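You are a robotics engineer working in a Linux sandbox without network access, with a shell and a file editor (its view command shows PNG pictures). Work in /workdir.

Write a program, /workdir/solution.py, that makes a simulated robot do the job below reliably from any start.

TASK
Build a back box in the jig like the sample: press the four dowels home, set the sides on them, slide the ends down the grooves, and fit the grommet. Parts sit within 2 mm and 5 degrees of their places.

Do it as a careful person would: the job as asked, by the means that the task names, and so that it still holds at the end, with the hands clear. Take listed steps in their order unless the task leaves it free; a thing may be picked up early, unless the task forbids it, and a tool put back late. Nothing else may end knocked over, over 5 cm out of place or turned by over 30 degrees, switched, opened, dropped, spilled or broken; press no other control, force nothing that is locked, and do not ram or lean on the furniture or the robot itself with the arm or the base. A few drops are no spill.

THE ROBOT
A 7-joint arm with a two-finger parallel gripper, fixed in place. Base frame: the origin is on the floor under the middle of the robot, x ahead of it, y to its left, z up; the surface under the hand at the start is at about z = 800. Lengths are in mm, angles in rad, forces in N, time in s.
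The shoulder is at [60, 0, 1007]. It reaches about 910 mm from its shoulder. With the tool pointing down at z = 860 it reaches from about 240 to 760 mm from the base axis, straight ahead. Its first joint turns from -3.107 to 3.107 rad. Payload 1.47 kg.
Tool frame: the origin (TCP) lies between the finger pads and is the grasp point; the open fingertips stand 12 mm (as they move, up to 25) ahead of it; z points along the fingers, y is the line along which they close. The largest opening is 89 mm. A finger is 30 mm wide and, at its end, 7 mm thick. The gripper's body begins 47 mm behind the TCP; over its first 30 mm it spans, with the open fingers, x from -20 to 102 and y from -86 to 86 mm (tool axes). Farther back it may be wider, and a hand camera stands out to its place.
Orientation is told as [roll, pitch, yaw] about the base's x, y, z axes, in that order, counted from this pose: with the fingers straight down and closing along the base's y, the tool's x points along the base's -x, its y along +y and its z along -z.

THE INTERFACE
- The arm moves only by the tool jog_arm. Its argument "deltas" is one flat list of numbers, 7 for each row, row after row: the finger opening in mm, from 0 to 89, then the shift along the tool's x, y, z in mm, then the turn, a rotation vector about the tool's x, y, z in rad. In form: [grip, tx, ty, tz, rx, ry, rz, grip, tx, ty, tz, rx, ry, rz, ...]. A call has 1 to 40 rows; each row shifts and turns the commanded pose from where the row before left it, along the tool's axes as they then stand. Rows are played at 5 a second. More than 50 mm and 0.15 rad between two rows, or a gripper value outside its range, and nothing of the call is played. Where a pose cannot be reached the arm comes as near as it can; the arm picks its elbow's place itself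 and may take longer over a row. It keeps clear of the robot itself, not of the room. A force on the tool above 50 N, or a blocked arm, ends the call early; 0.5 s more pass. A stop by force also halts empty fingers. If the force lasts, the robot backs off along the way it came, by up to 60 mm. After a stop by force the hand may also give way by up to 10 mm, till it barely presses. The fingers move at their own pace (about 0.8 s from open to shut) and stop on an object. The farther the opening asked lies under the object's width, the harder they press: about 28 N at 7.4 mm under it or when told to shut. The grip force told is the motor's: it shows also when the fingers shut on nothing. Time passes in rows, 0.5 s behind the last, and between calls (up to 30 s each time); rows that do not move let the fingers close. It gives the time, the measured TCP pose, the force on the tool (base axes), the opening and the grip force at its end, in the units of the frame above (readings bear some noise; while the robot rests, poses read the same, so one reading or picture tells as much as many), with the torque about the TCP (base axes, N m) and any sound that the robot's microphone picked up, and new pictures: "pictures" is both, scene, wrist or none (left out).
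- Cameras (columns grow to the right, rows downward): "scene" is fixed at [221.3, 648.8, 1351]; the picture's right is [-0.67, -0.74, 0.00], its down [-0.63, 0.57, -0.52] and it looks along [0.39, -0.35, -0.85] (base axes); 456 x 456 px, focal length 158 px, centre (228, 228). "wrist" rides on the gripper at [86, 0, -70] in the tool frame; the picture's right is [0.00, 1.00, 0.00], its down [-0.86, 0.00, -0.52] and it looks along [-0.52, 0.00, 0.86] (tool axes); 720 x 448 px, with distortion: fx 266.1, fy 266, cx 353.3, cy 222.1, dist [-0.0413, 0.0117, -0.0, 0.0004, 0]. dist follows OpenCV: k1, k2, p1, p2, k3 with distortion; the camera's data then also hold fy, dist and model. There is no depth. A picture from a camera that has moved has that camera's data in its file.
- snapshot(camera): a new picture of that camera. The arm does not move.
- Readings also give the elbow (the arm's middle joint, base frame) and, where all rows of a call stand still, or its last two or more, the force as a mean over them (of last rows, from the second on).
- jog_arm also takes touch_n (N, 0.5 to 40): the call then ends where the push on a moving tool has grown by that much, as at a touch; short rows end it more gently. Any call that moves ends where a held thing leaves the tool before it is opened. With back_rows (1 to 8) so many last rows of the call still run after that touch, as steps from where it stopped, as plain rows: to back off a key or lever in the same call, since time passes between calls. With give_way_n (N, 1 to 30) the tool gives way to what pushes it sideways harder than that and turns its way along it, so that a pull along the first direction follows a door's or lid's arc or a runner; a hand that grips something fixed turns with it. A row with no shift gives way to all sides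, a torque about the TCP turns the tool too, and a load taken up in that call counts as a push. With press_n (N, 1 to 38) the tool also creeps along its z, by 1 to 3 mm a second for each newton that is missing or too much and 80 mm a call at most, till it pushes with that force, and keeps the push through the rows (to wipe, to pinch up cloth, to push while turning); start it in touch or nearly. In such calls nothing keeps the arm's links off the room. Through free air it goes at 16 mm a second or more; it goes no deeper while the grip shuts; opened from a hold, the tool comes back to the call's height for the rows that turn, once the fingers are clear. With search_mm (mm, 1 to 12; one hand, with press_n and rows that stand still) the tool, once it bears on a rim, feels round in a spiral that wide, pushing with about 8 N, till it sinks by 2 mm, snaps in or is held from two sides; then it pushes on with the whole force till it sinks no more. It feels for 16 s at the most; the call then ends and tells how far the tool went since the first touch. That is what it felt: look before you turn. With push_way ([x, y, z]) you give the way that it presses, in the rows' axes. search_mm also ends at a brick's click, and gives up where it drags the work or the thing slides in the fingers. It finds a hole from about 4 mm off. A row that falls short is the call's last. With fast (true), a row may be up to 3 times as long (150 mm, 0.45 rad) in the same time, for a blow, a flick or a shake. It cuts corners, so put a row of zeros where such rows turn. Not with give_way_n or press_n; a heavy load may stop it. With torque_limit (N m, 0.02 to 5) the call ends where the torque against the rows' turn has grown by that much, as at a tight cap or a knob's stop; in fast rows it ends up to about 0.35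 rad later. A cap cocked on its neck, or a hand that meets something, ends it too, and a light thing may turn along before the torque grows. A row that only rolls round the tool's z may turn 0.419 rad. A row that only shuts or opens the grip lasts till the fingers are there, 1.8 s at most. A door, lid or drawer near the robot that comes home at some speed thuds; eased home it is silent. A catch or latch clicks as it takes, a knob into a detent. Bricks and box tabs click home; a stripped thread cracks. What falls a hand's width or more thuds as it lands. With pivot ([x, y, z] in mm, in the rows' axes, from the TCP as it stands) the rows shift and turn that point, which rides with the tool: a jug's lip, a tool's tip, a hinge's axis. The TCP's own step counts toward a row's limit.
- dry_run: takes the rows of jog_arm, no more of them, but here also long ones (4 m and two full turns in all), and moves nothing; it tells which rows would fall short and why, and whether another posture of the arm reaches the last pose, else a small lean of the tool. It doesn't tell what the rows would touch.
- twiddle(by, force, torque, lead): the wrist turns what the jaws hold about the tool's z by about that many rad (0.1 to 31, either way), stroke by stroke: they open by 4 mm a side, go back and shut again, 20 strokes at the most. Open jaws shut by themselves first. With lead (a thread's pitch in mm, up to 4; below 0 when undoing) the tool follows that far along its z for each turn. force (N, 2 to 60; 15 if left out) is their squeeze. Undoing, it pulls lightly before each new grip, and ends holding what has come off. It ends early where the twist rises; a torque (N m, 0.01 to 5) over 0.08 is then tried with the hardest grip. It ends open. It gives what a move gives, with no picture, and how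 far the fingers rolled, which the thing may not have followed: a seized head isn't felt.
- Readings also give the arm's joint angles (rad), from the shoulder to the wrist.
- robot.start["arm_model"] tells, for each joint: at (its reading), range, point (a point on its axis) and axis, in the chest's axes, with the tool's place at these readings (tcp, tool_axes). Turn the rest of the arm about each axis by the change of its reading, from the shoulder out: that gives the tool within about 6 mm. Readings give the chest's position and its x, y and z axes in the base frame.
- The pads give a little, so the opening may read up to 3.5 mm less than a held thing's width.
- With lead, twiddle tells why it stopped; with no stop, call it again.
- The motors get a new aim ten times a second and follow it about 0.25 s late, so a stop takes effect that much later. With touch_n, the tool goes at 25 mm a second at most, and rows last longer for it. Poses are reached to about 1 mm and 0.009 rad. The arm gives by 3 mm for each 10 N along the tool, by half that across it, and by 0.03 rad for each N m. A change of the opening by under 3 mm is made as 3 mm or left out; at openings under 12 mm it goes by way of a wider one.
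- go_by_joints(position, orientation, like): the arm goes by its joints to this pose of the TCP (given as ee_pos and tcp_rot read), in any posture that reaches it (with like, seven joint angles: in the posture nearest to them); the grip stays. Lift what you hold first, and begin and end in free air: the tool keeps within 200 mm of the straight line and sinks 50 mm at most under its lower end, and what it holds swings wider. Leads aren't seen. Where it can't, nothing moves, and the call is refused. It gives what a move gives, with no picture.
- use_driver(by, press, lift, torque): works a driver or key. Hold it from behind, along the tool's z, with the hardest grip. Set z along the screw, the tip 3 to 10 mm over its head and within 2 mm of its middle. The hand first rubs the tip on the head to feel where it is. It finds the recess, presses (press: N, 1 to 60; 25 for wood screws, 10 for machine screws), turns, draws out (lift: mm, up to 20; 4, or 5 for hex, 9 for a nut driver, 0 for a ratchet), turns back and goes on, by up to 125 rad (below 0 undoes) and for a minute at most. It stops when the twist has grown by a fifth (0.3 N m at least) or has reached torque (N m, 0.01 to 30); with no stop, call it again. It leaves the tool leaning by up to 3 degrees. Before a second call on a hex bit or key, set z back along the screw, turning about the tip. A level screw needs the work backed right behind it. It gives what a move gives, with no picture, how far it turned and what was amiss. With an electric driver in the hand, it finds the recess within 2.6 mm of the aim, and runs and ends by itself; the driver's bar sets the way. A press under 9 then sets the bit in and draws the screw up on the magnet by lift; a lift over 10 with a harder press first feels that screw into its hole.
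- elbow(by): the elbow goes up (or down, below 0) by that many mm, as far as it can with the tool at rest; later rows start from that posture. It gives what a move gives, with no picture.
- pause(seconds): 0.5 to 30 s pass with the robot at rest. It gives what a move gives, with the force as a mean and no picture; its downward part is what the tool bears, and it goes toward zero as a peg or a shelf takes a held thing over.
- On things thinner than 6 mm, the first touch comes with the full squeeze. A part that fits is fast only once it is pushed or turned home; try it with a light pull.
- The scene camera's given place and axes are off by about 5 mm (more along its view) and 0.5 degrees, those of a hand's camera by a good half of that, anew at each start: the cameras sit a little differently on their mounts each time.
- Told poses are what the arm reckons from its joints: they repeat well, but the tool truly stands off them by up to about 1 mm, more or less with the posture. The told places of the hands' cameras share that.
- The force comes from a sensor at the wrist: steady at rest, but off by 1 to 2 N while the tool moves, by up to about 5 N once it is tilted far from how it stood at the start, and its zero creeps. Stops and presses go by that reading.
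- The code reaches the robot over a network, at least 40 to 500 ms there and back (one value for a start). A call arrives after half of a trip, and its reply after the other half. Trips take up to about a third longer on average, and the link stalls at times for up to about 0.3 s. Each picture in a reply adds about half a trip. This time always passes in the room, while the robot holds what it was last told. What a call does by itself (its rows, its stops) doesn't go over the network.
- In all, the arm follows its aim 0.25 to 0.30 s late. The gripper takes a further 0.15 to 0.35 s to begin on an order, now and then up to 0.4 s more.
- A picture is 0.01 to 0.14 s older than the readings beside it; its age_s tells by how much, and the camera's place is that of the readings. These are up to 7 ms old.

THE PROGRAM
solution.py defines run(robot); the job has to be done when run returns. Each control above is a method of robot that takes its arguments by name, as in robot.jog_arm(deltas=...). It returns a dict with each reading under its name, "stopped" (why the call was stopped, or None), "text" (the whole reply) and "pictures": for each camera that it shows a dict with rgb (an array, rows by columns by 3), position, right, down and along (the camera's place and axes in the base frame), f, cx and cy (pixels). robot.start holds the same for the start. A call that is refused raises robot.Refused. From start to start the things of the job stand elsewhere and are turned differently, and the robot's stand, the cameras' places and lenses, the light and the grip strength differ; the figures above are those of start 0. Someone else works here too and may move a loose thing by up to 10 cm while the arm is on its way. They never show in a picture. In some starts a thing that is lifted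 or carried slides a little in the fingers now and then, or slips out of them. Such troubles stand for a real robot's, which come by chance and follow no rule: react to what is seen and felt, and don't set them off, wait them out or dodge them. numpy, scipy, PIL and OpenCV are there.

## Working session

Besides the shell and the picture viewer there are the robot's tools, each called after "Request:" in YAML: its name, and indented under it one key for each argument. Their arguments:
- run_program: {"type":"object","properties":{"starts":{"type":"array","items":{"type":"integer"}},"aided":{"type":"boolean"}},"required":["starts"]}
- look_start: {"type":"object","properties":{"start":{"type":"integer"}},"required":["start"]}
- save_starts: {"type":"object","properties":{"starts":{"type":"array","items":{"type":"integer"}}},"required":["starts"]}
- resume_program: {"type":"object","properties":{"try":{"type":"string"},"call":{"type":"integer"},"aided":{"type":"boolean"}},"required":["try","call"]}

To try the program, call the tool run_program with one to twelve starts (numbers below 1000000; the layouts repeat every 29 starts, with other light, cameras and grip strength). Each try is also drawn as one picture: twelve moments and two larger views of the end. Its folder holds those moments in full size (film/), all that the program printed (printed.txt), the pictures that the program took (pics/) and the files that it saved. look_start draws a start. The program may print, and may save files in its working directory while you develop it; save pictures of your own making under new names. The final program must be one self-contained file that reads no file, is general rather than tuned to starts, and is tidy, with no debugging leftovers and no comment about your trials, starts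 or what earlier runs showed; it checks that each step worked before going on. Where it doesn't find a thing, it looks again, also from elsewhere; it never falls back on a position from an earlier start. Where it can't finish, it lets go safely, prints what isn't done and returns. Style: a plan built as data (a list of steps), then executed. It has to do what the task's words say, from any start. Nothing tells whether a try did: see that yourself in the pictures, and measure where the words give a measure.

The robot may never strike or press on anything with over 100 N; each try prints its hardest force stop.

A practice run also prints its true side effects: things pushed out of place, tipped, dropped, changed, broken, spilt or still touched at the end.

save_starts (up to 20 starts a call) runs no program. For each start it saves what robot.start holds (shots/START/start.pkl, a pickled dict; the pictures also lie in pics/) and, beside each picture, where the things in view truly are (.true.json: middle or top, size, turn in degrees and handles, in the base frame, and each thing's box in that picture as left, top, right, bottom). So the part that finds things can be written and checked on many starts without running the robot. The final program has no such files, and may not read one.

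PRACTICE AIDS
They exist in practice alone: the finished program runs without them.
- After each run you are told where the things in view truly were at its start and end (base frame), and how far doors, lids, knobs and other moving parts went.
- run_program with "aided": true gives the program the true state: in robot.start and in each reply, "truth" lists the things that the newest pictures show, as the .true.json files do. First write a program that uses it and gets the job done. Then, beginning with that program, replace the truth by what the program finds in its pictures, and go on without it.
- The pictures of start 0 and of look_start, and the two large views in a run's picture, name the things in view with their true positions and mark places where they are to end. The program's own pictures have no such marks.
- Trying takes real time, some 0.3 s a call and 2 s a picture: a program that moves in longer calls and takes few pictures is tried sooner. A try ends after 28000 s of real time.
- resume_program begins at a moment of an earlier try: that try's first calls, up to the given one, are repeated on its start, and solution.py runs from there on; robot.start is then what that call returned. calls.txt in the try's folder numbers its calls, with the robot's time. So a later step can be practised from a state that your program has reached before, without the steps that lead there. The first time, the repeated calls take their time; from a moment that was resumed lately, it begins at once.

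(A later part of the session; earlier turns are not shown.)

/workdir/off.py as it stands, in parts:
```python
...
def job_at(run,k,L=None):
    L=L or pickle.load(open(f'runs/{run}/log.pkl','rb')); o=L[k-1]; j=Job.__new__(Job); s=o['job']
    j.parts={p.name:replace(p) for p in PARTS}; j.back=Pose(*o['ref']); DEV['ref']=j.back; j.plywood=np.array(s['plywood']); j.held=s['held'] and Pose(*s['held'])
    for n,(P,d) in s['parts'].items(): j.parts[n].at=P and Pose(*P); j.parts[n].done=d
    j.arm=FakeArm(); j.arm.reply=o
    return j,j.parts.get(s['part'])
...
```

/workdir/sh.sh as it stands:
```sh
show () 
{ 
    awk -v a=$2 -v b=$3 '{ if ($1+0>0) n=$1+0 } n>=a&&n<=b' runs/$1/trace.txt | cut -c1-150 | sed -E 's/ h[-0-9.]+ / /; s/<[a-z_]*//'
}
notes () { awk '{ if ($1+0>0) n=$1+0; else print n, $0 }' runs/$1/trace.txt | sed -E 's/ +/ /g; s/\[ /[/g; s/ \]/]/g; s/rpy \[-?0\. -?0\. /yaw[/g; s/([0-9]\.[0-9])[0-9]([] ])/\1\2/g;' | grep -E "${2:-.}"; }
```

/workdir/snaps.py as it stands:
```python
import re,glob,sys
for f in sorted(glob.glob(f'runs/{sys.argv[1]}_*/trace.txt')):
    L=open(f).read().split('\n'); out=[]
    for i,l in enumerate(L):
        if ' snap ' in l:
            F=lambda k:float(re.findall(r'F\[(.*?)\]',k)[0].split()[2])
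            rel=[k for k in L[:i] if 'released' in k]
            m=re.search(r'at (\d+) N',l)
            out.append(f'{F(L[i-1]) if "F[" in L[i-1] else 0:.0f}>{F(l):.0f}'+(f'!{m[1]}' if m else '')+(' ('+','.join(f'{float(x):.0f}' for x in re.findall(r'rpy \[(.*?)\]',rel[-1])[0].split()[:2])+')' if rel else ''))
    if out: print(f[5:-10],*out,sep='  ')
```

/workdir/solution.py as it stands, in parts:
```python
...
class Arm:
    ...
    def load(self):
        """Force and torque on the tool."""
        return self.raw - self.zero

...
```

Request:
run_program:
  starts: [32,35,50,51,45,31,33,38,41,42,43,44]
  aided: true

```text
start 32: the program ran to its end; ended at 2281 s after 614 calls; force stops 0; side effects: none; picture: runs/017_start32/film.png
truly, at the start (base frame, mm): grooved side middle [365.0, 461.0, 821.0], turned -47.0 degrees; grooved side middle [410.0, 677.0, 821.0], turned 161.0 degrees; plain end middle [668.0, 343.0, 825.0], turned -49.0 degrees; notched end middle [699.0, 306.0, 825.0], turned -49.0 degrees; cable grommet middle [698.0, 212.0, 813.0], turned 116.0 degrees; wooden dowel middle [437.0, 443.0, 817.0], turned -49.0 degrees; wooden dowel middle [457.0, 420.0, 817.0], turned -49.0 degrees; wooden dowel middle [476.0, 397.0, 817.0], turned -49.0 degrees; wooden dowel middle [496.0, 374.0, 817.0], turned -49.0 degrees
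truly, at the end (base frame, mm): grooved side middle [362.0, 452.0, 806.0], turned -71.0 degrees; grooved side middle [331.0, 608.0, 806.0], turned 132.0 degrees; plain end middle [504.0, 557.0, 837.0], turned -49.0 degrees; notched end middle [681.0, 332.0, 818.0], turned -57.0 degrees; cable grommet middle [619.0, 426.0, 829.0], turned -51.0 degrees; wooden dowel middle [403.0, 448.0, 803.0], turned -13.0 degrees; wooden dowel middle [487.0, 508.0, 821.0], turned -49.0 degrees; wooden dowel middle [568.0, 414.0, 821.0], turned -47.0 degrees; plywood back middle [561.0, 490.0, 811.0], turned -49.0 degrees; four-switch carton middle [622.0, 670.0, 815.0], turned 95.0 degrees; two-socket carton middle [617.0, 728.0, 815.0], turned 94.0 degrees; three-socket carton middle [714.0, 671.0, 829.0], turned -87.0 degrees; sample box middle [837.0, 430.0, 826.0], turned -49.0 degrees; two-socket carton middle [497.0, 810.0, 815.0], turned -85.0 degrees; two-socket carton middle [613.0, 787.0, 815.0], turned -85.0 degrees
truly, parts that move: shipping carton lid turns from 0 (shut) to 170 (open) degrees: -0 at the start, -0 to -0 on the way, -0 at the end
dowel 1: drop
dowel 1: the fingers met something on their way round the dowel 1
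dowel 1: the fingers met something on their way round the dowel 1
dowel 1: the fingers met something on their way round the dowel 1
dowel 4: drop
far side: the far side is not where it was
far side: the far side was not found
far side: the far side was not found
far side: the far side was not found
near side: the fingers met something on their way round the near side
near side: drop
near side: there is no room to put the near side down
near side: there is no room to put the near side down
notched end: drop
notched end: there is no room to put the notched end down
notched end: there is no room to put the notched end down
notched end: there is no room to put the notched end down
grommet: drop
grommet: the grommet is not on its seat
grommet: the grommet is not on its seat
grommet: the grommet is not on its seat
far side: the far side is not where it was
far side: the far side was not found
far side: the far side was not found
far side: the far side was not found
near side: out of reach
near side: out of reach
near side: out of reach
near side: out of reach
Stopped: out of reach
Not fitted: dowel 1, far side, near side, notched end, grommet

start 35: the program ran to its end; ended at 1535 s after 544 calls; force stops 1, the hardest at 126 N; side effects: none; picture: runs/017_start35/film.png
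truly, at the start (base frame, mm): grooved side middle [342.0, 620.0, 821.0], turned 43.0 degrees; grooved side middle [324.0, 657.0, 821.0], turned -139.0 degrees; plain end middle [595.0, 423.0, 825.0], turned -48.0 degrees; notched end middle [627.0, 388.0, 825.0], turned -48.0 degrees; cable grommet middle [585.0, 592.0, 813.0], turned 179.0 degrees; wooden dowel middle [362.0, 517.0, 817.0], turned -48.0 degrees; wooden dowel middle [382.0, 494.0, 817.0], turned -48.0 degrees; wooden dowel middle [402.0, 472.0, 817.0], turned -48.0 degrees; wooden dowel middle [422.0, 450.0, 817.0], turned -48.0 degrees; plywood back middle [485.0, 567.0, 811.0], turned -48.0 degrees
truly, at the end (base frame, mm): grooved side middle [517.0, 597.0, 837.0], turned 133.0 degrees; grooved side middle [452.0, 537.0, 837.0], turned -48.0 degrees; plain end middle [281.0, 653.0, 804.0], turned 25.0 degrees; notched end middle [544.0, 502.0, 837.0], turned -48.0 degrees; cable grommet middle [544.0, 502.0, 844.0], turned 132.0 degrees; wooden dowel middle [362.0, 588.0, 803.0], turned 94.0 degrees; plywood back middle [484.0, 567.0, 811.0], turned -48.0 degrees; four-switch carton middle [540.0, 749.0, 815.0], turned 96.0 degrees; two-socket carton middle [533.0, 807.0, 815.0], turned 96.0 degrees; three-socket carton middle [632.0, 753.0, 829.0], turned -86.0 degrees; sample box middle [762.0, 515.0, 826.0], turned -48.0 degrees; two-socket carton middle [411.0, 885.0, 815.0], turned -84.0 degrees; two-socket carton middle [527.0, 866.0, 815.0], turned -84.0 degrees
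truly, parts that move: shipping carton lid turns from 0 (shut) to 170 (open) degrees: -0 at the start, -0 to -0 on the way, -0 at the end
dowel 1: drop
dowel 1: the dowel 1 is not in the fingers
dowel 1: the dowel 1 is not in the fingers
dowel 1: the fingers met something on their way round the dowel 1
dowel 2: the dowel 2 stands 4 mm too high
dowel 2: the dowel 2 is not on its seat
dowel 2: the dowel 2 is not in the fingers
dowel 2: the dowel 2 is not in the fingers
dowel 3: drop
dowel 3: the dowel 3 is not where it was
far side: drop
plain end: drop
plain end: there is no room to put the plain end down
plain end: there is no room to put the plain end down
plain end: there is no room to put the plain end down
grommet: drop
Not fitted: dowel 1, dowel 2, plain end

start 50: the program ran to its end; ended at 2075 s after 539 calls; force stops 1, the hardest at 50 N; side effects: none; picture: runs/017_start50/film.png
truly, at the start (base frame, mm): grooved side middle [218.0, 685.0, 821.0], turned -155.0 degrees; grooved side middle [325.0, 555.0, 821.0], turned 141.0 degrees; plain end middle [547.0, 448.0, 825.0], turned -43.0 degrees; notched end middle [582.0, 415.0, 825.0], turned -43.0 degrees; cable grommet middle [617.0, 332.0, 813.0], turned 70.0 degrees
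truly, at the end (base frame, mm): grooved side middle [395.0, 551.0, 837.0], turned -43.0 degrees; grooved side middle [324.0, 553.0, 812.0], turned 141.0 degrees; plain end middle [360.0, 643.0, 837.0], turned -43.0 degrees; notched end middle [490.0, 523.0, 837.0], turned -43.0 degrees; cable grommet middle [527.0, 494.0, 807.0], turned -96.0 degrees; wooden dowel middle [324.0, 582.0, 803.0], turned -129.0 degrees; wooden dowel middle [400.0, 483.0, 803.0], turned -84.0 degrees; plywood back middle [425.0, 583.0, 811.0], turned -43.0 degrees; four-switch carton middle [464.0, 768.0, 815.0], turned 101.0 degrees; two-socket carton middle [453.0, 826.0, 815.0], turned 101.0 degrees; three-socket carton middle [556.0, 780.0, 829.0], turned -81.0 degrees; sample box middle [705.0, 553.0, 826.0], turned -43.0 degrees; two-socket carton middle [325.0, 894.0, 815.0], turned -79.0 degrees; two-socket carton middle [442.0, 884.0, 815.0], turned -79.0 degrees
truly, parts that move: shipping carton lid turns from 0 (shut) to 170 (open) degrees: -0 at the start, -0 to -0 on the way, -0 at the end
dowel 1: the dowel 1 is not on its seat
dowel 1: the dowel 1 is not in the fingers
dowel 1: the dowel 1 is not in the fingers
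dowel 1: the dowel 1 is not in the fingers
dowel 2: drop
dowel 2: stopped in row 8: the force on the tool passed its limit at 50 N (the readings are from after the stop); the commanded pose is now the measured one
dowel 2: stopped in row 9: the held thing left the tool; the commanded pose is now the measured one
dowel 2: the dowel 2 was not found
dowel 3: drop
dowel 3: the dowel 3 was not found
dowel 3: the fingers met something on their way round the dowel 3
dowel 3: the dowel 3 was not found
far side: the far side is not where it was
far side: the far side was not found
far side: the far side was not found
far side: the far side was not found
notched end: drop
grommet: drop
grommet: the fingers met something on their way round the grommet
grommet: the fingers met something on their way round the grommet
grommet: the fingers met something on their way round the grommet
far side: the far side is not where it was
far side: the far side was not found
far side: the far side was not found
far side: the far side was not found
Not fitted: dowel 1, dowel 2, dowel 3, far side, grommet

start 51: the program ran to its end; ended at 2237 s after 645 calls; force stops 0; side effects: none; picture: runs/017_start51/film.png
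truly, at the start (base frame, mm): grooved side middle [331.0, 621.0, 821.0], turned 24.0 degrees; grooved side middle [293.0, 716.0, 821.0], turned 23.0 degrees; plain end middle [612.0, 390.0, 825.0], turned -49.0 degrees; notched end middle [644.0, 353.0, 825.0], turned -49.0 degrees; cable grommet middle [642.0, 255.0, 813.0], turned -173.0 degrees; wooden dowel middle [381.0, 489.0, 817.0], turned -49.0 degrees; wooden dowel middle [401.0, 466.0, 817.0], turned -49.0 degrees; wooden dowel middle [421.0, 443.0, 817.0], turned -49.0 degrees; wooden dowel middle [440.0, 421.0, 817.0], turned -49.0 degrees; plywood back middle [505.0, 536.0, 811.0], turned -49.0 degrees
truly, at the end (base frame, mm): grooved side middle [539.0, 565.0, 837.0], turned 131.0 degrees; grooved side middle [285.0, 739.0, 806.0], turned 29.0 degrees; plain end middle [448.0, 602.0, 837.0], turned -49.0 degrees; notched end middle [564.0, 470.0, 837.0], turned -49.0 degrees; cable grommet middle [563.0, 469.0, 844.0], turned 131.0 degrees; wooden dowel middle [432.0, 554.0, 820.0], turned -53.0 degrees; wooden dowel middle [513.0, 461.0, 820.0], turned -50.0 degrees; plywood back middle [506.0, 536.0, 811.0], turned -49.0 degrees; four-switch carton middle [565.0, 716.0, 815.0], turned 95.0 degrees; two-socket carton middle [560.0, 775.0, 815.0], turned 94.0 degrees; three-socket carton middle [657.0, 718.0, 829.0], turned -87.0 degrees; sample box middle [781.0, 477.0, 826.0], turned -49.0 degrees; two-socket carton middle [440.0, 856.0, 815.0], turned -85.0 degrees; two-socket carton middle [555.0, 834.0, 815.0], turned -85.0 degrees
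truly, parts that move: shipping carton lid turns from 0 (shut) to 170 (open) degrees: -0 at the start, -0 to -0 on the way, -0 at the end
dowel 1: drop
dowel 1: the dowel 1 is not on its seat
dowel 1: the dowel 1 is not in the fingers
dowel 1: the dowel 1 was not found
dowel 3: stopped in row 5: the held thing left the tool; the commanded pose is now the measured one
dowel 4: drop
near side: drop
near side: the near side was not found
near side: the near side was not found
near side: the near side was not found
plain end: drop
grommet: drop
near side: the near side is not where it was
near side: the near side was not found
near side: the near side was not found
near side: the near side was not found
Not fitted: dowel 1, near side

start 45: the program ran to its end; ended at 1018 s after 296 calls; force stops 1, the hardest at 58 N; side effects: none; picture: runs/017_start45/film.png
truly, at the start (base frame, mm): grooved side middle [450.0, 544.0, 821.0], turned -136.0 degrees; grooved side middle [317.0, 666.0, 821.0], turned 44.0 degrees; plain end middle [685.0, 293.0, 825.0], turned -49.0 degrees; notched end middle [717.0, 257.0, 825.0], turned -49.0 degrees; cable grommet middle [697.0, 168.0, 813.0], turned 129.0 degrees; wooden dowel middle [453.0, 390.0, 817.0], turned -49.0 degrees; wooden dowel middle [473.0, 368.0, 817.0], turned -49.0 degrees; wooden dowel middle [493.0, 345.0, 817.0], turned -49.0 degrees; wooden dowel middle [513.0, 323.0, 817.0], turned -49.0 degrees
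truly, at the end (base frame, mm): grooved side middle [611.0, 468.0, 837.0], turned 132.0 degrees; grooved side middle [360.0, 543.0, 900.0], turned -49.0 degrees; plain end middle [685.0, 293.0, 825.0], turned -49.0 degrees; notched end middle [717.0, 257.0, 825.0], turned -49.0 degrees; cable grommet middle [697.0, 168.0, 813.0], turned 129.0 degrees; wooden dowel middle [503.0, 456.0, 820.0], turned -49.0 degrees; wooden dowel middle [525.0, 345.0, 803.0], turned 18.0 degrees; plywood back middle [577.0, 439.0, 811.0], turned -49.0 degrees; four-switch carton middle [635.0, 619.0, 815.0], turned 95.0 degrees; two-socket carton middle [629.0, 678.0, 815.0], turned 95.0 degrees; three-socket carton middle [728.0, 622.0, 829.0], turned -87.0 degrees; sample box middle [853.0, 382.0, 826.0], turned -49.0 degrees; two-socket carton middle [509.0, 758.0, 815.0], turned -85.0 degrees; two-socket carton middle [625.0, 737.0, 815.0], turned -85.0 degrees
truly, parts that move: shipping carton lid turns from 0 (shut) to 170 (open) degrees: -0 at the start, -0 to -0 on the way, -0 at the end
dowel 2: drop
dowel 2: the dowel 2 was not found
dowel 2: the dowel 2 was not found
dowel 2: the dowel 2 was not found
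dowel 4: drop
dowel 4: there is no room to put the dowel 4 down
dowel 4: there is no room to put the dowel 4 down
dowel 4: there is no room to put the dowel 4 down
near side: drop
near side: out of reach
near side: out of reach
near side: out of reach
Stopped: out of reach
Not fitted: dowel 2, dowel 4, near side, plain end, notched end, grommet

start 31: the program ran to its end; ended at 3388 s after 952 calls; force stops 1, the hardest at 50 N; side effects: none; picture: runs/017_start31/film.png
truly, at the start (base frame, mm): grooved side middle [199.0, 650.0, 821.0], turned 34.0 degrees; grooved side middle [105.0, 775.0, 821.0], turned -46.0 degrees; plain end middle [476.0, 440.0, 825.0], turned -39.0 degrees; notched end middle [513.0, 410.0, 825.0], turned -39.0 degrees; cable grommet middle [540.0, 320.0, 813.0], turned 67.0 degrees; plywood back middle [345.0, 566.0, 811.0], turned -39.0 degrees; sample box middle [627.0, 556.0, 826.0], turned -39.0 degrees
truly, at the end (base frame, mm): grooved side middle [375.0, 601.0, 837.0], turned 139.0 degrees; grooved side middle [155.0, 631.0, 806.0], turned -97.0 degrees; plain end middle [152.0, 630.0, 816.0], turned -178.0 degrees; notched end middle [85.0, 657.0, 804.0], turned 22.0 degrees; cable grommet middle [418.0, 509.0, 829.0], turned 142.0 degrees; wooden dowel middle [289.0, 561.0, 819.0], turned 50.0 degrees; wooden dowel middle [270.0, 571.0, 821.0], turned 10.0 degrees; wooden dowel middle [366.0, 492.0, 821.0], turned -38.0 degrees; plywood back middle [345.0, 566.0, 811.0], turned -39.0 degrees; four-switch carton middle [372.0, 753.0, 815.0], turned 105.0 degrees; two-socket carton middle [357.0, 810.0, 815.0], turned 104.0 degrees; three-socket carton middle [463.0, 771.0, 829.0],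 turned -77.0 degrees; sample box middle [627.0, 556.0, 826.0], turned -39.0 degrees; two-socket carton middle [225.0, 870.0, 815.0], turned -75.0 degrees; two-socket carton middle [343.0, 868.0, 815.0], turned -75.0 degrees
truly, parts that move: shipping carton lid turns from 0 (shut) to 170 (open) degrees: -0 at the start, -0 to -0 on the way, -0 at the end
dowel 1: drop
dowel 1: the dowel 1 was not found
dowel 1: the dowel 1 was not found
dowel 1: the dowel 1 was not found
dowel 3: drop
near side: drop
near side: the near side was not found
near side: the near side was not found
near side: the near side was not found
plain end: the plain end did not find its way in
plain end: the plain end did not find its way in
plain end: the plain end did not find its way in
plain end: the plain end did not find its way in
notched end: drop
notched end: there is no room to put the notched end down
notched end: there is no room to put the notched end down
notched end: there is no room to put the notched end down
grommet: drop
grommet: stopped in row 1: the force on the tool passed its limit at 50 N (the readings are from after the stop); the commanded pose is now the measured one
grommet: the grommet is not on its seat
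grommet: the grommet is not on its seat
near side: the near side is not where it was
near side: the near side was not found
near side: the near side was not found
near side: the near side was not found
plain end: the plain end is not where it was
plain end: the plain end was not found
plain end: there is no room to put the plain end down
plain end: there is no room to put the plain end down
grommet: the grommet is not where it was
grommet: the grommet is not on its seat
grommet: the grommet is not on its seat
grommet: the grommet is not on its seat
Not fitted: dowel 1, near side, plain end, notched end, grommet

start 33: the program ran to its end; ended at 1521 s after 424 calls; force stops 0; side effects: none; picture: runs/017_start33/film.png
truly, at the start (base frame, mm): grooved side middle [172.0, 619.0, 821.0], turned 106.0 degrees; grooved side middle [241.0, 708.0, 821.0], turned 124.0 degrees; plain end middle [596.0, 368.0, 825.0], turned -41.0 degrees; notched end middle [633.0, 336.0, 825.0], turned -41.0 degrees; cable grommet middle [477.0, 345.0, 813.0], turned 27.0 degrees; wooden dowel middle [354.0, 434.0, 817.0], turned -41.0 degrees; wooden dowel middle [377.0, 414.0, 817.0], turned -41.0 degrees; wooden dowel middle [399.0, 395.0, 817.0], turned -41.0 degrees; wooden dowel middle [422.0, 375.0, 817.0], turned -41.0 degrees
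truly, at the end (base frame, mm): grooved side middle [441.0, 466.0, 837.0], turned -41.0 degrees; grooved side middle [499.0, 532.0, 837.0], turned 139.0 degrees; plain end middle [404.0, 557.0, 837.0], turned -41.0 degrees; notched end middle [535.0, 441.0, 837.0], turned 139.0 degrees; cable grommet middle [535.0, 441.0, 844.0], turned -41.0 degrees; wooden dowel middle [320.0, 480.0, 813.0], turned -30.0 degrees; wooden dowel middle [423.0, 396.0, 803.0], turned -134.0 degrees; plywood back middle [470.0, 499.0, 811.0], turned -41.0 degrees; four-switch carton middle [504.0, 685.0, 815.0], turned 103.0 degrees; two-socket carton middle [491.0, 743.0, 815.0], turned 102.0 degrees; three-socket carton middle [595.0, 700.0, 829.0], turned -79.0 degrees; sample box middle [751.0, 478.0, 826.0], turned -41.0 degrees; two-socket carton middle [361.0, 806.0, 815.0], turned -77.0 degrees; two-socket carton middle [478.0, 800.0, 815.0], turned -77.0 degrees
truly, parts that move: shipping carton lid turns from 0 (shut) to 170 (open) degrees: -0 at the start, -0 to -0 on the way, -0 at the end
dowel 2: drop
dowel 2: the fingers met something on their way round the dowel 2
dowel 2: the fingers met something on their way round the dowel 2
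dowel 2: the fingers met something on their way round the dowel 2
dowel 3: drop
dowel 3: the dowel 3 is not where it was
dowel 3: the fingers met something on their way round the dowel 3
dowel 3: the fingers met something on their way round the dowel 3
near side: drop
notched end: drop
notched end: stopped in row 39: the held thing left the tool; the commanded pose is now the measured one
grommet: drop
Not fitted: dowel 2, dowel 3

start 38: the program ran to its end; ended at 741 s after 276 calls; force stops 1, the hardest at 50 N; side effects: none; picture: runs/017_start38/film.png
truly, at the start (base frame, mm): grooved side middle [135.0, 581.0, 821.0], turned 51.0 degrees; grooved side middle [-21.0, 731.0, 821.0], turned 80.0 degrees; plain end middle [364.0, 356.0, 825.0], turned -47.0 degrees; notched end middle [396.0, 321.0, 825.0], turned -47.0 degrees; cable grommet middle [384.0, 583.0, 813.0], turned -67.0 degrees; wooden dowel middle [129.0, 446.0, 817.0], turned -47.0 degrees; wooden dowel middle [150.0, 424.0, 817.0], turned -47.0 degrees; wooden dowel middle [170.0, 402.0, 817.0], turned -47.0 degrees; wooden dowel middle [190.0, 380.0, 817.0], turned -47.0 degrees; plywood back middle [251.0, 498.0, 811.0], turned -47.0 degrees; four-switch carton middle [304.0, 680.0, 815.0], turned 97.0 degrees; sample box middle [529.0, 450.0, 826.0], turned -47.0 degrees
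truly, at the end (base frame, mm): grooved side middle [128.0, 596.0, 806.0], turned 65.0 degrees; grooved side middle [-21.0, 731.0, 821.0], turned 80.0 degrees; plain end middle [364.0, 356.0, 825.0], turned -47.0 degrees; notched end middle [396.0, 321.0, 825.0], turned -47.0 degrees; wooden dowel middle [177.0, 513.0, 820.0], turned -116.0 degrees; wooden dowel middle [261.0, 422.0, 821.0], turned -47.0 degrees; plywood back middle [251.0, 498.0, 811.0], turned -47.0 degrees; four-switch carton middle [304.0, 680.0, 815.0], turned 97.0 degrees; two-socket carton middle [297.0, 739.0, 815.0], turned 97.0 degrees; three-socket carton middle [396.0, 686.0, 829.0], turned -85.0 degrees; sample box middle [529.0, 450.0, 826.0], turned -47.0 degrees; two-socket carton middle [174.0, 816.0, 815.0], turned -83.0 degrees; two-socket carton middle [290.0, 798.0, 815.0], turned -83.0 degrees
truly, parts that move: shipping carton lid turns from 0 (shut) to 170 (open) degrees: -0 at the start, -0 to -0 on the way, -0 at the end
dowel 1: drop
dowel 3: drop
far side: drop
far side: out of reach
far side: stopped in row 5: the arm was blocked (arm near the robot's body); the commanded pose is now the measured one
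far side: stopped in row 2: the arm was blocked (arm near the robot's body); the commanded pose is now the measured one
Stopped: stopped in row 1: the arm was blocked (arm near the robot's body); the commanded pose is now the measured one
Not fitted: far side, near side, plain end, notched end, grommet

start 41: the program ran to its end; ended at 3403 s after 1075 calls; force stops 1, the hardest at 50 N; side effects: bb back was pushed out of place; picture: runs/017_start41/film.png
truly, at the start (base frame, mm): grooved side middle [257.0, 588.0, 821.0], turned 55.0 degrees; grooved side middle [144.0, 714.0, 821.0], turned 41.0 degrees; plain end middle [532.0, 399.0, 825.0], turned -40.0 degrees; notched end middle [569.0, 368.0, 825.0], turned -40.0 degrees; cable grommet middle [392.0, 349.0, 813.0], turned -125.0 degrees; wooden dowel middle [289.0, 461.0, 817.0], turned -40.0 degrees; wooden dowel middle [312.0, 441.0, 817.0], turned -40.0 degrees; wooden dowel middle [335.0, 422.0, 817.0], turned -40.0 degrees; wooden dowel middle [357.0, 403.0, 817.0], turned -40.0 degrees; plywood back middle [404.0, 527.0, 811.0], turned -40.0 degrees
truly, at the end (base frame, mm): grooved side middle [354.0, 471.0, 825.0], turned -39.0 degrees; grooved side middle [349.0, 460.0, 811.0], turned -42.0 degrees; plain end middle [367.0, 557.0, 810.0], turned -159.0 degrees; notched end middle [398.0, 384.0, 804.0], turned -27.0 degrees; cable grommet middle [440.0, 387.0, 807.0], turned -102.0 degrees; wooden dowel middle [408.0, 467.0, 828.0], turned -67.0 degrees; wooden dowel middle [454.0, 361.0, 803.0], turned -161.0 degrees; plywood back middle [479.0, 438.0, 819.0], turned -58.0 degrees; four-switch carton middle [434.0, 714.0, 815.0], turned 104.0 degrees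; two-socket carton middle [420.0, 772.0, 815.0], turned 103.0 degrees; three-socket carton middle [525.0, 731.0, 829.0], turned -78.0 degrees; sample box middle [685.0, 512.0, 826.0], turned -40.0 degrees; two-socket carton middle [288.0, 833.0, 815.0], turned -76.0 degrees; two-socket carton middle [406.0, 829.0, 815.0], turned -76.0 degrees
dowel 2: drop
dowel 2: the dowel 2 is not in the fingers
dowel 2: the dowel 2 is not where it was
dowel 2: the dowel 2 is not where it was
dowel 4: drop
dowel 4: the fingers met something on their way round the dowel 4
dowel 4: the fingers met something on their way round the dowel 4
dowel 4: the fingers met something on their way round the dowel 4
near side: drop
near side: the near side was not found
near side: the near side was not found
near side: the near side was not found
plain end: drop
plain end: the plain end did not find its way in
plain end: the plain end did not find its way in
plain end: the plain end did not find its way in
grommet: drop
grommet: the grommet was not found
grommet: the grommet was not found
grommet: the grommet was not found
far side: the far side is not on its seat
far side: the far side did not find its way in
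far side: the far side did not find its way in
far side: the far side did not find its way in
near side: the near side is not where it was
near side: the near side was not found
near side: the near side did not find its way in
near side: the near side did not find its way in
plain end: the plain end is not where it was
plain end: the plain end was not found
plain end: the plain end was not found
plain end: the plain end was not found
grommet: the grommet is not where it was
grommet: the grommet was not found
grommet: the grommet was not found
grommet: the grommet was not found
Not fitted: dowel 2, dowel 4, far side, near side, plain end, grommet

start 42: the program ran to its end; ended at 2232 s after 661 calls; force stops 0; side effects: none; picture: runs/017_start42/film.png
truly, at the start (base frame, mm): grooved side middle [228.0, 585.0, 821.0], turned 46.0 degrees; grooved side middle [163.0, 650.0, 821.0], turned -132.0 degrees; plain end middle [546.0, 381.0, 825.0], turned -39.0 degrees; notched end middle [584.0, 351.0, 825.0], turned -39.0 degrees; cable grommet middle [427.0, 340.0, 813.0], turned -59.0 degrees; wooden dowel middle [301.0, 438.0, 817.0], turned -39.0 degrees; wooden dowel middle [325.0, 419.0, 817.0], turned -39.0 degrees; wooden dowel middle [348.0, 400.0, 817.0], turned -39.0 degrees; wooden dowel middle [371.0, 381.0, 817.0], turned -39.0 degrees; plywood back middle [415.0, 507.0, 811.0], turned -39.0 degrees; four-switch carton middle [441.0, 694.0, 815.0], turned 105.0 degrees; sample box middle [697.0, 498.0, 826.0], turned -39.0 degrees; three-socket carton middle [532.0, 713.0, 829.0], turned -77.0 degrees
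truly, at the end (base frame, mm): grooved side middle [443.0, 542.0, 837.0], turned 141.0 degrees; grooved side middle [383.0, 469.0, 837.0], turned -43.0 degrees; plain end middle [346.0, 562.0, 837.0], turned -39.0 degrees; notched end middle [468.0, 457.0, 820.0], turned -33.0 degrees; cable grommet middle [482.0, 452.0, 837.0], turned 141.0 degrees; wooden dowel middle [388.0, 407.0, 803.0], turned -143.0 degrees; wooden dowel middle [255.0, 495.0, 803.0], turned -132.0 degrees; plywood back middle [414.0, 507.0, 811.0], turned -39.0 degrees; four-switch carton middle [441.0, 694.0, 815.0], turned 105.0 degrees; two-socket carton middle [425.0, 751.0, 815.0], turned 105.0 degrees; three-socket carton middle [532.0, 713.0, 829.0], turned -77.0 degrees; sample box middle [697.0, 498.0, 826.0], turned -39.0 degrees; two-socket carton middle [293.0, 810.0, 815.0], turned -75.0 degrees; two-socket carton middle [411.0, 808.0, 815.0], turned -75.0 degrees
truly, parts that move: shipping carton lid turns from 0 (shut) to 170 (open) degrees: -0 at the start, -0 to -0 on the way, -0 at the end
dowel 2: drop
dowel 2: the fingers met something on their way round the dowel 2
dowel 2: the fingers met something on their way round the dowel 2
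dowel 2: the fingers met something on their way round the dowel 2
dowel 4: drop
dowel 4: the dowel 4 is not in the fingers
dowel 4: the dowel 4 is not where it was
dowel 4: there is no room to put the dowel 4 down
far side: drop
near side: the near side did not find its way in
notched end: drop
notched end: the notched end was not found
notched end: the notched end was not found
notched end: the notched end was not found
grommet: drop
grommet: out of reach
grommet: the grommet did not find its way in
grommet: the grommet is not on its seat
notched end: the fingers met something on their way round the notched end
notched end: the notched end was not found
notched end: the notched end was not found
notched end: the notched end was not found
Not fitted: dowel 2, dowel 4, notched end, grommet

start 43: the program ran to its end; ended at 1619 s after 571 calls; force stops 0; side effects: none; picture: runs/017_start43/film.png
truly, at the start (base frame, mm): grooved side middle [301.0, 625.0, 821.0], turned -137.0 degrees; grooved side middle [202.0, 729.0, 821.0], turned -33.0 degrees; plain end middle [532.0, 388.0, 825.0], turned -47.0 degrees; notched end middle [565.0, 352.0, 825.0], turned -47.0 degrees; cable grommet middle [656.0, 339.0, 813.0], turned 121.0 degrees; wooden dowel middle [298.0, 479.0, 817.0], turned -47.0 degrees; wooden dowel middle [339.0, 435.0, 817.0], turned -47.0 degrees; wooden dowel middle [359.0, 413.0, 817.0], turned -47.0 degrees
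truly, at the end (base frame, mm): grooved side middle [453.0, 561.0, 837.0], turned 133.0 degrees; grooved side middle [388.0, 501.0, 837.0], turned -47.0 degrees; plain end middle [360.0, 595.0, 837.0], turned -47.0 degrees; notched end middle [513.0, 429.0, 804.0], turned -46.0 degrees; cable grommet middle [480.0, 466.0, 829.0], turned 133.0 degrees; wooden dowel middle [352.0, 453.0, 803.0], turned -172.0 degrees; plywood back middle [420.0, 531.0, 811.0], turned -47.0 degrees; four-switch carton middle [474.0, 713.0, 815.0], turned 97.0 degrees; two-socket carton middle [467.0, 771.0, 815.0], turned 96.0 degrees; three-socket carton middle [566.0, 718.0, 829.0], turned -85.0 degrees; sample box middle [698.0, 481.0, 826.0], turned -47.0 degrees; two-socket carton middle [344.0, 848.0, 815.0], turned -83.0 degrees; two-socket carton middle [460.0, 830.0, 815.0], turned -83.0 degrees
truly, parts that move: shipping carton lid turns from 0 (shut) to 170 (open) degrees: -0 at the start, -0 to -0 on the way, -0 at the end
dowel 2: drop
dowel 2: the fingers met something on their way round the dowel 2
dowel 2: the fingers met something on their way round the dowel 2
dowel 2: the fingers met something on their way round the dowel 2
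dowel 4: drop
near side: drop
notched end: drop
notched end: there is no room to put the notched end down
notched end: stopped in row 5: the held thing left the tool; the commanded pose is now the measured one
notched end: there is no room to put the notched end down
grommet: drop
grommet: the grommet does not stay upright
grommet: the grommet is not on its seat
grommet: the grommet is not on its seat
grommet: the grommet is not on its seat
grommet: the grommet is not on its seat
grommet: the grommet is not on its seat
grommet: the grommet is not on its seat
Not fitted: dowel 2, notched end, grommet

start 44: the program ran to its end; ended at 2841 s after 815 calls; force stops 0; side effects: none; picture: runs/017_start44/film.png
truly, at the start (base frame, mm): grooved side middle [215.0, 767.0, 821.0], turned 149.0 degrees; grooved side middle [185.0, 603.0, 821.0], turned 168.0 degrees; plain end middle [531.0, 374.0, 825.0], turned -45.0 degrees; notched end middle [565.0, 340.0, 825.0], turned -45.0 degrees; cable grommet middle [639.0, 328.0, 813.0], turned 138.0 degrees; wooden dowel middle [294.0, 458.0, 817.0], turned -45.0 degrees; wooden dowel middle [315.0, 436.0, 817.0], turned -45.0 degrees; wooden dowel middle [336.0, 415.0, 817.0], turned -45.0 degrees; wooden dowel middle [357.0, 394.0, 817.0], turned -45.0 degrees; plywood back middle [415.0, 513.0, 811.0], turned -45.0 degrees
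truly, at the end (base frame, mm): grooved side middle [383.0, 482.0, 837.0], turned -45.0 degrees; grooved side middle [385.0, 544.0, 822.0], turned 148.0 degrees; plain end middle [352.0, 575.0, 849.0], turned -46.0 degrees; notched end middle [476.0, 451.0, 837.0], turned -45.0 degrees; cable grommet middle [476.0, 451.0, 844.0], turned 135.0 degrees; wooden dowel middle [362.0, 519.0, 819.0], turned 37.0 degrees; plywood back middle [415.0, 513.0, 811.0], turned -45.0 degrees; four-switch carton middle [462.0, 697.0, 815.0], turned 99.0 degrees; two-socket carton middle [453.0, 755.0, 815.0], turned 98.0 degrees; three-socket carton middle [555.0, 705.0, 829.0], turned -83.0 degrees; sample box middle [694.0, 472.0, 826.0], turned -45.0 degrees; two-socket carton middle [329.0, 829.0, 815.0], turned -81.0 degrees; two-socket carton middle [445.0, 814.0, 815.0], turned -81.0 degrees
truly, parts that move: shipping carton lid turns from 0 (shut) to 170 (open) degrees: -0 at the start, -0 to -0 on the way, -0 at the end
dowel 1: drop
dowel 1: the dowel 1 is not in the fingers
dowel 1: stopped in row 6: the held thing left the tool; the commanded pose is now the measured one
dowel 1: the dowel 1 was not found
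dowel 3: drop
dowel 3: the dowel 3 is not where it was
far side: drop
far side: the far side was not found
far side: the far side was not found
far side: the far side was not found
plain end: drop
plain end: the plain end did not find its way in
plain end: the plain end did not find its way in
plain end: the plain end did not find its way in
grommet: drop
far side: the far side is not where it was
far side: the far side was not found
far side: the far side was not found
far side: the far side was not found
plain end: the plain end is not where it was
plain end: the plain end was not found
plain end: the plain end was not found
plain end: the plain end was not found
Not fitted: dowel 1, far side, plain end
```

```bash
cd /workdir; . ./sh.sh; n=$(grep 'passed its limit' runs/017_start35/trace.txt | cut -d' ' -f1); notes 017_start35 'STEP|TROUBLE|FOUND|proud|sunk|UNW' | awk -v n=$n '$1<n+60 && $1>n-120' | cut -c1-100; show 017_start35 $((n-10)) $((n+2))
```

```text
104 proud 4.28
116 proud 6.98
128 proud 4.68
140 proud 4.08
152 proud 4.48
152 TROUBLE the dowel 2 stands 4 mm too high
163 FOUND dowel 2 [60.3 45.0 8.4] rpy [-2.4 1.9 89.9] 0.7 true [2. -1. 2.] yaw -5 tilt 5
175 sunk [0.7 1.1] depth 3.4 offset [-0.0 -0.3 4.5]
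182 proud 7.48
196 proud 4.28
211 proud 4.68
224 TROUBLE the dowel 2 is not on its seat
232 FOUND dowel 2 [109.4 136.1 -13.] rpy [-22.4 -90. 106.8] 0.8 true [1. -1. 0.] yaw 175 tilt 90
237 TROUBLE the dowel 2 is not in the fingers
245 FOUND dowel 2 [109.6 141.2 -13.] rpy [-4.3 -90. 90.2] 0.7 true [1. -1. 0.] yaw 176 tilt 90
250 TROUBLE the dowel 2 is not in the fingers
252 STEP persist dowel 3
259 TROUBLE drop
267 FOUND dowel 3 [-98.0 -77.4 -12.2] rpy [-0.9 -81.8 54.5] 0.8 true [1. -0. -0.] yaw 142 tilt 90
268 TROUBLE the dowel 3 is not where it was
276 FOUND dowel 3 [-15.2 -124.8 1.1] rpy [-0.0 0.4 90.] 0.9 true [0. -0. 0.] yaw -4 tilt 0
210 settle [62.9 40.0 52.8] a[-0.2 0.5 0.1] z[-0.7 7.9] F[0.1 -0.2 0.4] T[-0.00 0.01 0.01] w 0.0   
211 rise [63.0 40.0 47.4] a[-0.2 0.6 0.0] z[-0.7 7.9] F[-0.3 -0.3 0.7] T[0.00 -0.03 0.00] w 0.0 STOP 7: F changed by as much as was ask
    proud 4.68
212 bear [63.7 40.8 47.9] a[0.7 -1.3 -5.5] z[-0.9 8.1] F[-0.2 0.2 5.5] T[0.06 -0.01 -0.01] w 0.0   
213 bear [65.6 40.3 47.4] a[-0.3 -2.3 -9.8] z[-1.0 8.1] F[0.3 0.6 9.2] T[0.09 -0.00 -0.02] w 0.0   
214 bear [66.5 40.8 47.1] a[-0.9 -3.2 -14.0] z[-0.5 8.3] F[1.1 1.0 12.8] T[0.12 -0.04 -0.01] w 0.0   
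215 bear [68.3 41.9 46.6] a[-1.9 -4.4 -17.8] z[-0.8 8.1] F[1.6 1.1 16.8] T[0.07 -0.03 -0.02] w 0.0   
216 bear [69.2 42.9 46.0] a[-1.9 -5.4 -21.5] z[-0.6 8.5] F[1.5 2.4 20.1] T[0.17 -0.05 -0.05] w 0.0   
217 bear [69.9 44.4 45.5] a[-1.5 -6.3 -24.8] z[-0.7 8.4] F[1.6 1.3 22.9] T[0.15 -0.01 -0.04] w 0.0   
218 bear [69.8 45.0 45.4] a[-0.4 -6.6 -28.7] z[-0.7 8.0] F[1.2 -1.2 27.8] T[0.11 0.03 -0.02] w 0.0   
219 bear [69.8 46.9 44.3] a[0.1 -8.7 -32.0] z[-0.6 8.2] F[0.7 1.9 29.5] T[0.23 -0.01 0.00] w 0.0   
220 bear [70.1 41.9 26.4] a[0.0 0.0 0.0] z[-0.5 6.5] F[1.3 -0.1 30.2] T[-0.07 -0.02 -0.02] w 0.0 STOP 3: F passed its limit at 126 N (the 
221 press_home [70.1 41.9 26.4] a[0.0 0.0 0.0] z[-0.5 6.5] F[-0.4 -1.7 2.7] T[-0.05 -0.01 -0.02] w 0.0   
222 rise [69.6 42.0 48.0] a[0.5 -0.0 1.4] z[-0.5 6.6] F[-0.1 -0.2 -0.2] T[0.04 -0.02 -0.02] w 0.0   
```

```bash
cd /workdir && cat > presses.py <<'E'
import pickle,numpy as np,glob,sys
from solution import *
for run in sorted(glob.glob('runs/'+sys.argv[1])):
    L=pickle.load(open(f'{run}/log.pkl','rb'))
    for i,o in enumerate(L):
        p=o['job']['part']
        if o['who'] in('rise<press_home','rise<feel_top') and 'dowel' in p and L[i+1]['who']=='bear<press':
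            R=o['ref'][1]; s=''; p0=np.array(o['ee_pos'])
            for k in L[i+1:i+22]:
                if k['who']!='bear<press': break
                F=k['load'][:3]@R; d=(k['ee_pos']-p0)@R
                s+=f"|{F[2]:.0f} r{100*F[0]/F[2]:.0f},{100*F[1]/F[2]:.0f} d{d[0]:.0f},{d[1]:.0f},{-d[2]:.0f}".replace('-0','0')+('*' if k.get('heard') else '')+('B' if k.get('stopped') else '')
            lean=np.degrees(np.arccos(min(1,-o['aim'][1][2,2])))
            if lean>float(sys.argv[2]) or '*' not in s: print(run[14:],p[-1],i+1,'L%.0f'%lean,s)
E
python3 presses.py '017_*' 2
```

```text
32 2 83 L7 |5 r3,-7 d0,0,0|10 r-4,-8 d0,0,0|14 r-1,-6 d0,0,1|14 r0,-1 d0,0,5*
35 2 89 L8 |6 r-3,-16 d0,-1,0|10 r-3,-14 d0,0,1|13 r-1,-2 d0,1,3|17 r-1,-2 d-1,0,3|19 r1,-2 d-1,0,4|24 r1,-5 d-1,1,4|27 r0,2 d-1,2,5|32 r2,-8 d-1,2,5
35 2 104 L8 |6 r5,-22 d0,1,0|10 r-2,-7 d0,2,0|15 r2,-8 d0,2,0|19 r-1,1 d0,2,1|22 r3,-3 d-1,3,1|27 r-1,-10 d-1,3,1|32 r2,-10 d-1,3,1|35 r-1,-13 d-1,3,0B
35 2 116 L8 |3 r3,-14 d3,0,1|7 r9,-14 d1,0,2|12 r7,-15 d3,0,2|17 r13,-13 d4,0,3|20 r10,-11 d4,0,3|25 r3,-14 d4,0,4|30 r4,-7 d4,0,4|34 r0,-9 d4,1,3B
35 2 128 L8 |5 r-3,-5 d0,-2,0|10 r-1,-10 d0,-2,1|14 r1,-5 d0,-2,1|18 r2,-5 d0,-1,1|22 r2,-5 d0,-2,2|26 r3,-11 d1,-1,2|31 r3,-4 d1,-1,2|35 r3,-6 d0,0,1B
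35 2 140 L8 |5 r4,-7 d-1,0,0|10 r2,-5 d-2,0,0|13 r0,-3 d-2,0,0|18 r-8,-2 d-3,1,1|22 r-5,-8 d-4,1,1|26 r-2,-9 d-4,1,1|31 r-2,-13 d-4,1,2|36 r-1,-16 d-5,1,1B
35 2 182 L8 |5 r3,-14 d0,-1,1|8 r-2,-14 d0,0,2|12 r0,-4 d0,1,2|16 r0,-5 d0,0,3|20 r0,-5 d0,0,4|24 r0,-2 d0,1,4|28 r1,-2 d-1,2,5|32 r-1,-3 d-1,2,5
35 2 196 L8 |6 r5,-23 d0,1,0|10 r-4,3 d0,2,0|14 r3,-11 d-1,2,0|18 r-5,1 d-1,2,0|23 r-1,-5 d-1,3,1|27 r-2,0 d-1,4,1|31 r1,-8 d-1,4,1|35 r2,-14 d-2,4,1
35 2 211 L8 |5 r-4,4 d1,1,0|9 r3,7 d3,0,0|13 r9,8 d3,1,0|17 r9,6 d5,2,1|20 r8,12 d6,3,1|23 r7,6 d7,4,2|28 r4,-4 d7,5,2|30 r2,7 d7,7,3|30 r4,0 d7,2,21*B
45 1 40 L4 |4 r-5,1 d0,-1,1|8 r-3,-10 d0,0,2|12 r-3,-1 d0,0,2|16 r-1,-1 d-1,0,4|19 r-2,-1 d-2,0,5|23 r-2,-2 d-2,0,5|27 r0,-2 d-2,0,5|33 r2,-10 d-2,1,5
45 1 56 L4 |6 r6,-16 d0,2,0|11 r2,-6 d-1,1,0|14 r-2,1 d0,2,0|19 r3,-3 d0,2,1|23 r1,-3 d0,2,1|28 r0,-4 d0,2,1|32 r4,-8 d0,2,1|36 r3,-8 d0,2,1
45 1 71 L4 |6 r1,-3 d1,0,0|10 r0,-4 d2,0,1|14 r2,-3 d1,0,1|19 r1,-3 d2,0,1|23 r3,-6 d2,0,2|27 r4,-8 d2,0,2|3 r-4,-51 d0,0,5*B
50 1 41 L8 |4 r7,-12 d1,0,1|9 r5,-8 d0,0,2|12 r-4,-3 d-2,0,2|16 r-9,-7 d-2,0,3|20 r0,-6 d-2,0,4|24 r-2,-7 d-2,0,4|28 r-1,-3 d-2,1,4|33 r4,-13 d-2,1,4
50 1 57 L8 |5 r8,-19 d0,1,0|10 r5,-7 d1,2,0|14 r2,-4 d-1,2,1|19 r3,-4 d0,3,1|23 r4,-6 d0,3,1|27 r3,-5 d0,3,1|32 r3,-4 d0,4,1|34 r4,-9 d0,4,1
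50 1 73 L8 |5 r2,2 d1,-1,0|9 r0,-1 d2,0,1|14 r6,-8 d2,1,1|19 r3,0 d2,1,1|22 r6,-5 d3,1,2|26 r5,-6 d3,2,2|32 r3,-14 d3,2,2|35 r3,-10 d3,2,2
50 1 89 L8 |6 r7,-1 d1,-2,-1|10 r9,3 d1,-1,0|14 r10,4 d1,0,0|18 r11,0 d2,1,1|22 r10,2 d3,2,1|26 r12,1 d5,3,1|30 r8,-4 d5,4,2|34 r6,-8 d5,4,2|38 r4,-5 d6,5,1B
51 1 69 L10 |4 r4,-7 d0,-1,1|9 r-1,-12 d-1,0,1|11 r-7,-1 d-2,0,3|16 r-10,1 d-4,-1,3|20 r-9,0 d-4,0,4|24 r-4,-6 d-5,1,4|28 r1,-6 d-6,1,4|32 r3,-6 d-6,2,4
51 2 163 L6 |5 r-2,-15 d0,-1,1|8 r1,-2 d0,0,2|11 r-1,-1 d0,0,3|15 r-1,-5 d0,-1,4|19 r-1,-4 d0,1,5|23 r-1,-8 d0,1,5|28 r0,-15 d-1,1,5|33 r1,-4 d0,1,5
51 2 178 L6 |6 r13,-18 d0,1,0|11 r1,-9 d-1,2,0|14 r-2,3 d0,2,1|19 r1,-7 d-1,3,1|24 r-1,-1 d0,2,1|29 r5,-13 d-1,3,1|33 r-1,-11 d-1,2,1
51 2 192 L6 |6 r-7,-14 d1,0,0|10 r-7,-5 d1,0,1|14 r-2,-3 d1,-1,1|18 r-1,-2 d1,0,1|22 r3,-1 d1,1,2|27 r4,-12 d1,1,2|32 r2,-13 d1,1,2|36 r-1,-16 d1,1,2
51 2 207 L6 |5 r3,5 d0,-2,0|10 r2,-2 d0,-2,1|14 r0,-4 d-1,-2,1|18 r2,-6 d1,-2,2|21 r3,-8 d0,-1,4*
```

```bash
cd /workdir && for r in 015 016 017; do python3 snaps.py $r; done; python3 presses.py '017_start35' -1 | tail -3;  python3 presses.py '017_start50' -1 | tail -2;  python3 presses.py '016_start21' -1 | sed -n 7,10p
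```

```text
015_start0  23>25 (-0,-1)  16>16 (-1,8)  19>20 (-3,4)
015_start18  16>16 (-2,7)  14>13 (0,-7)  18>17 (-0,0)  24>24 (-0,-1)
015_start28  20>24!51 (0,-9)  25>26 (-0,-7)
015_start5  20>22 (-1,-3)  14>15 (1,-11)  23>22 (0,-2)  24>25 (2,-5)
015_start7  16>17 (1,-10)  20>20 (-0,-8)  20>21 (-0,-4)  13>13 (1,2)
015_start8  13>14 (-1,6)  22>24 (4,13)  20>22 (1,-0)  40>4!69 (-1,2)
016_start0  25>29  15>16  23>23  20>19
016_start1  24>24  23>23  19>18  23>22
016_start10  28>28  13>14  14>15  25>25
016_start11  24>26  23>24  19>19  28>28
016_start16  16>18  14>14  13>14  15>15
016_start20  15>16  18>18  15>15  18>20
016_start21  32>35  21>22  14>14  24>26!50
016_start22  32>18  25>26  20>20
016_start27  16>16  16>18  27>29  11>13
016_start28  20>21  20>23  29>33!50  23>24
016_start3  21>24  16>19  15>15  23>24
016_start6  20>22  23>23
017_start31  15>16  19>19  18>17
017_start32  14>14  15>16  15>16
017_start33  15>16  19>19
017_start35  20>21  13>14
017_start38  24>26  22>21  30>32!50  17>15
017_start41  20>25!50  15>15
017_start42  25>26  14>15
017_start43  20>21  13>14  24>24
017_start44  28>27  23>22  18>17
017_start45  27>3!58  20>21
017_start50  15>16
017_start51  18>21  19>19  15>16
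35 2 211 L8 |5 r-4,4 d1,1,0|9 r3,7 d3,0,0|13 r9,8 d3,1,0|17 r9,6 d5,2,1|20 r8,12 d6,3,1|23 r7,6 d7,4,2|28 r4,-4 d7,5,2|30 r2,7 d7,7,3|30 r4,0 d7,2,21*B
35 3 297 L0 |5 r4,-5 d0,-1,1|9 r-1,-4 d0,0,2|12 r0,0 d0,0,3|16 r1,0 d0,0,4|20 r1,-1 d-1,-1,5|21 r0,-3 d0,0,8*
35 4 326 L0 |5 r3,0 d0,0,0|9 r-1,-1 d-1,0,0|13 r-2,0 d0,0,1|14 r0,0 d1,-1,6*
50 1 89 L8 |6 r7,-1 d1,-2,-1|10 r9,3 d1,-1,0|14 r10,4 d1,0,0|18 r11,0 d2,1,1|22 r10,2 d3,2,1|26 r12,1 d5,3,1|30 r8,-4 d5,4,2|34 r6,-8 d5,4,2|38 r4,-5 d6,5,1B
50 4 294 L0 |4 r7,-3 d0,0,1|7 r4,4 d0,0,2|11 r7,2 d2,0,4|15 r4,2 d0,0,4|16 r1,2 d0,-1,8*
21 1 204 L8 |6 r9,-10 d0,-1,0|11 r8,-12 d1,-1,1|15 r9,-14 d2,-1,1|19 r10,-11 d2,-3,4|22 r3,-8 d2,-3,4|28 r2,-1 d2,-2,5|34 r3,-5 d2,-3,5
21 1 219 L7 |5 r-1,6 d1,-2,0|10 r3,-13 d0,-2,0|16 r0,-7 d0,-1,0|20 r-1,-3 d1,-1,1|24 r0,-9 d1,-2,2|30 r3,-1 d0,-2,2|35 r0,2 d0,-1,1B
21 1 229 L7 |5 r-6,-1 d-1,0,0|10 r2,-8 d-1,0,0|15 r-1,-10 d0,-1,1|20 r0,-6 d-1,-1,1|24 r-1,-6 d0,-1,2|30 r1,-6 d0,-1,2|32 r-3,9 d0,0,4|35 r0,2 d-1,0,4*B
21 2 260 L3 |5 r-5,-6 d-1,-1,0|9 r-9,-11 d-2,0,2|13 r2,-3 d1,-1,3|17 r-2,-6 d-2,0,4|21 r-3,-3 d-1,-1,5|23 r-2,1 d-1,-1,8*
```

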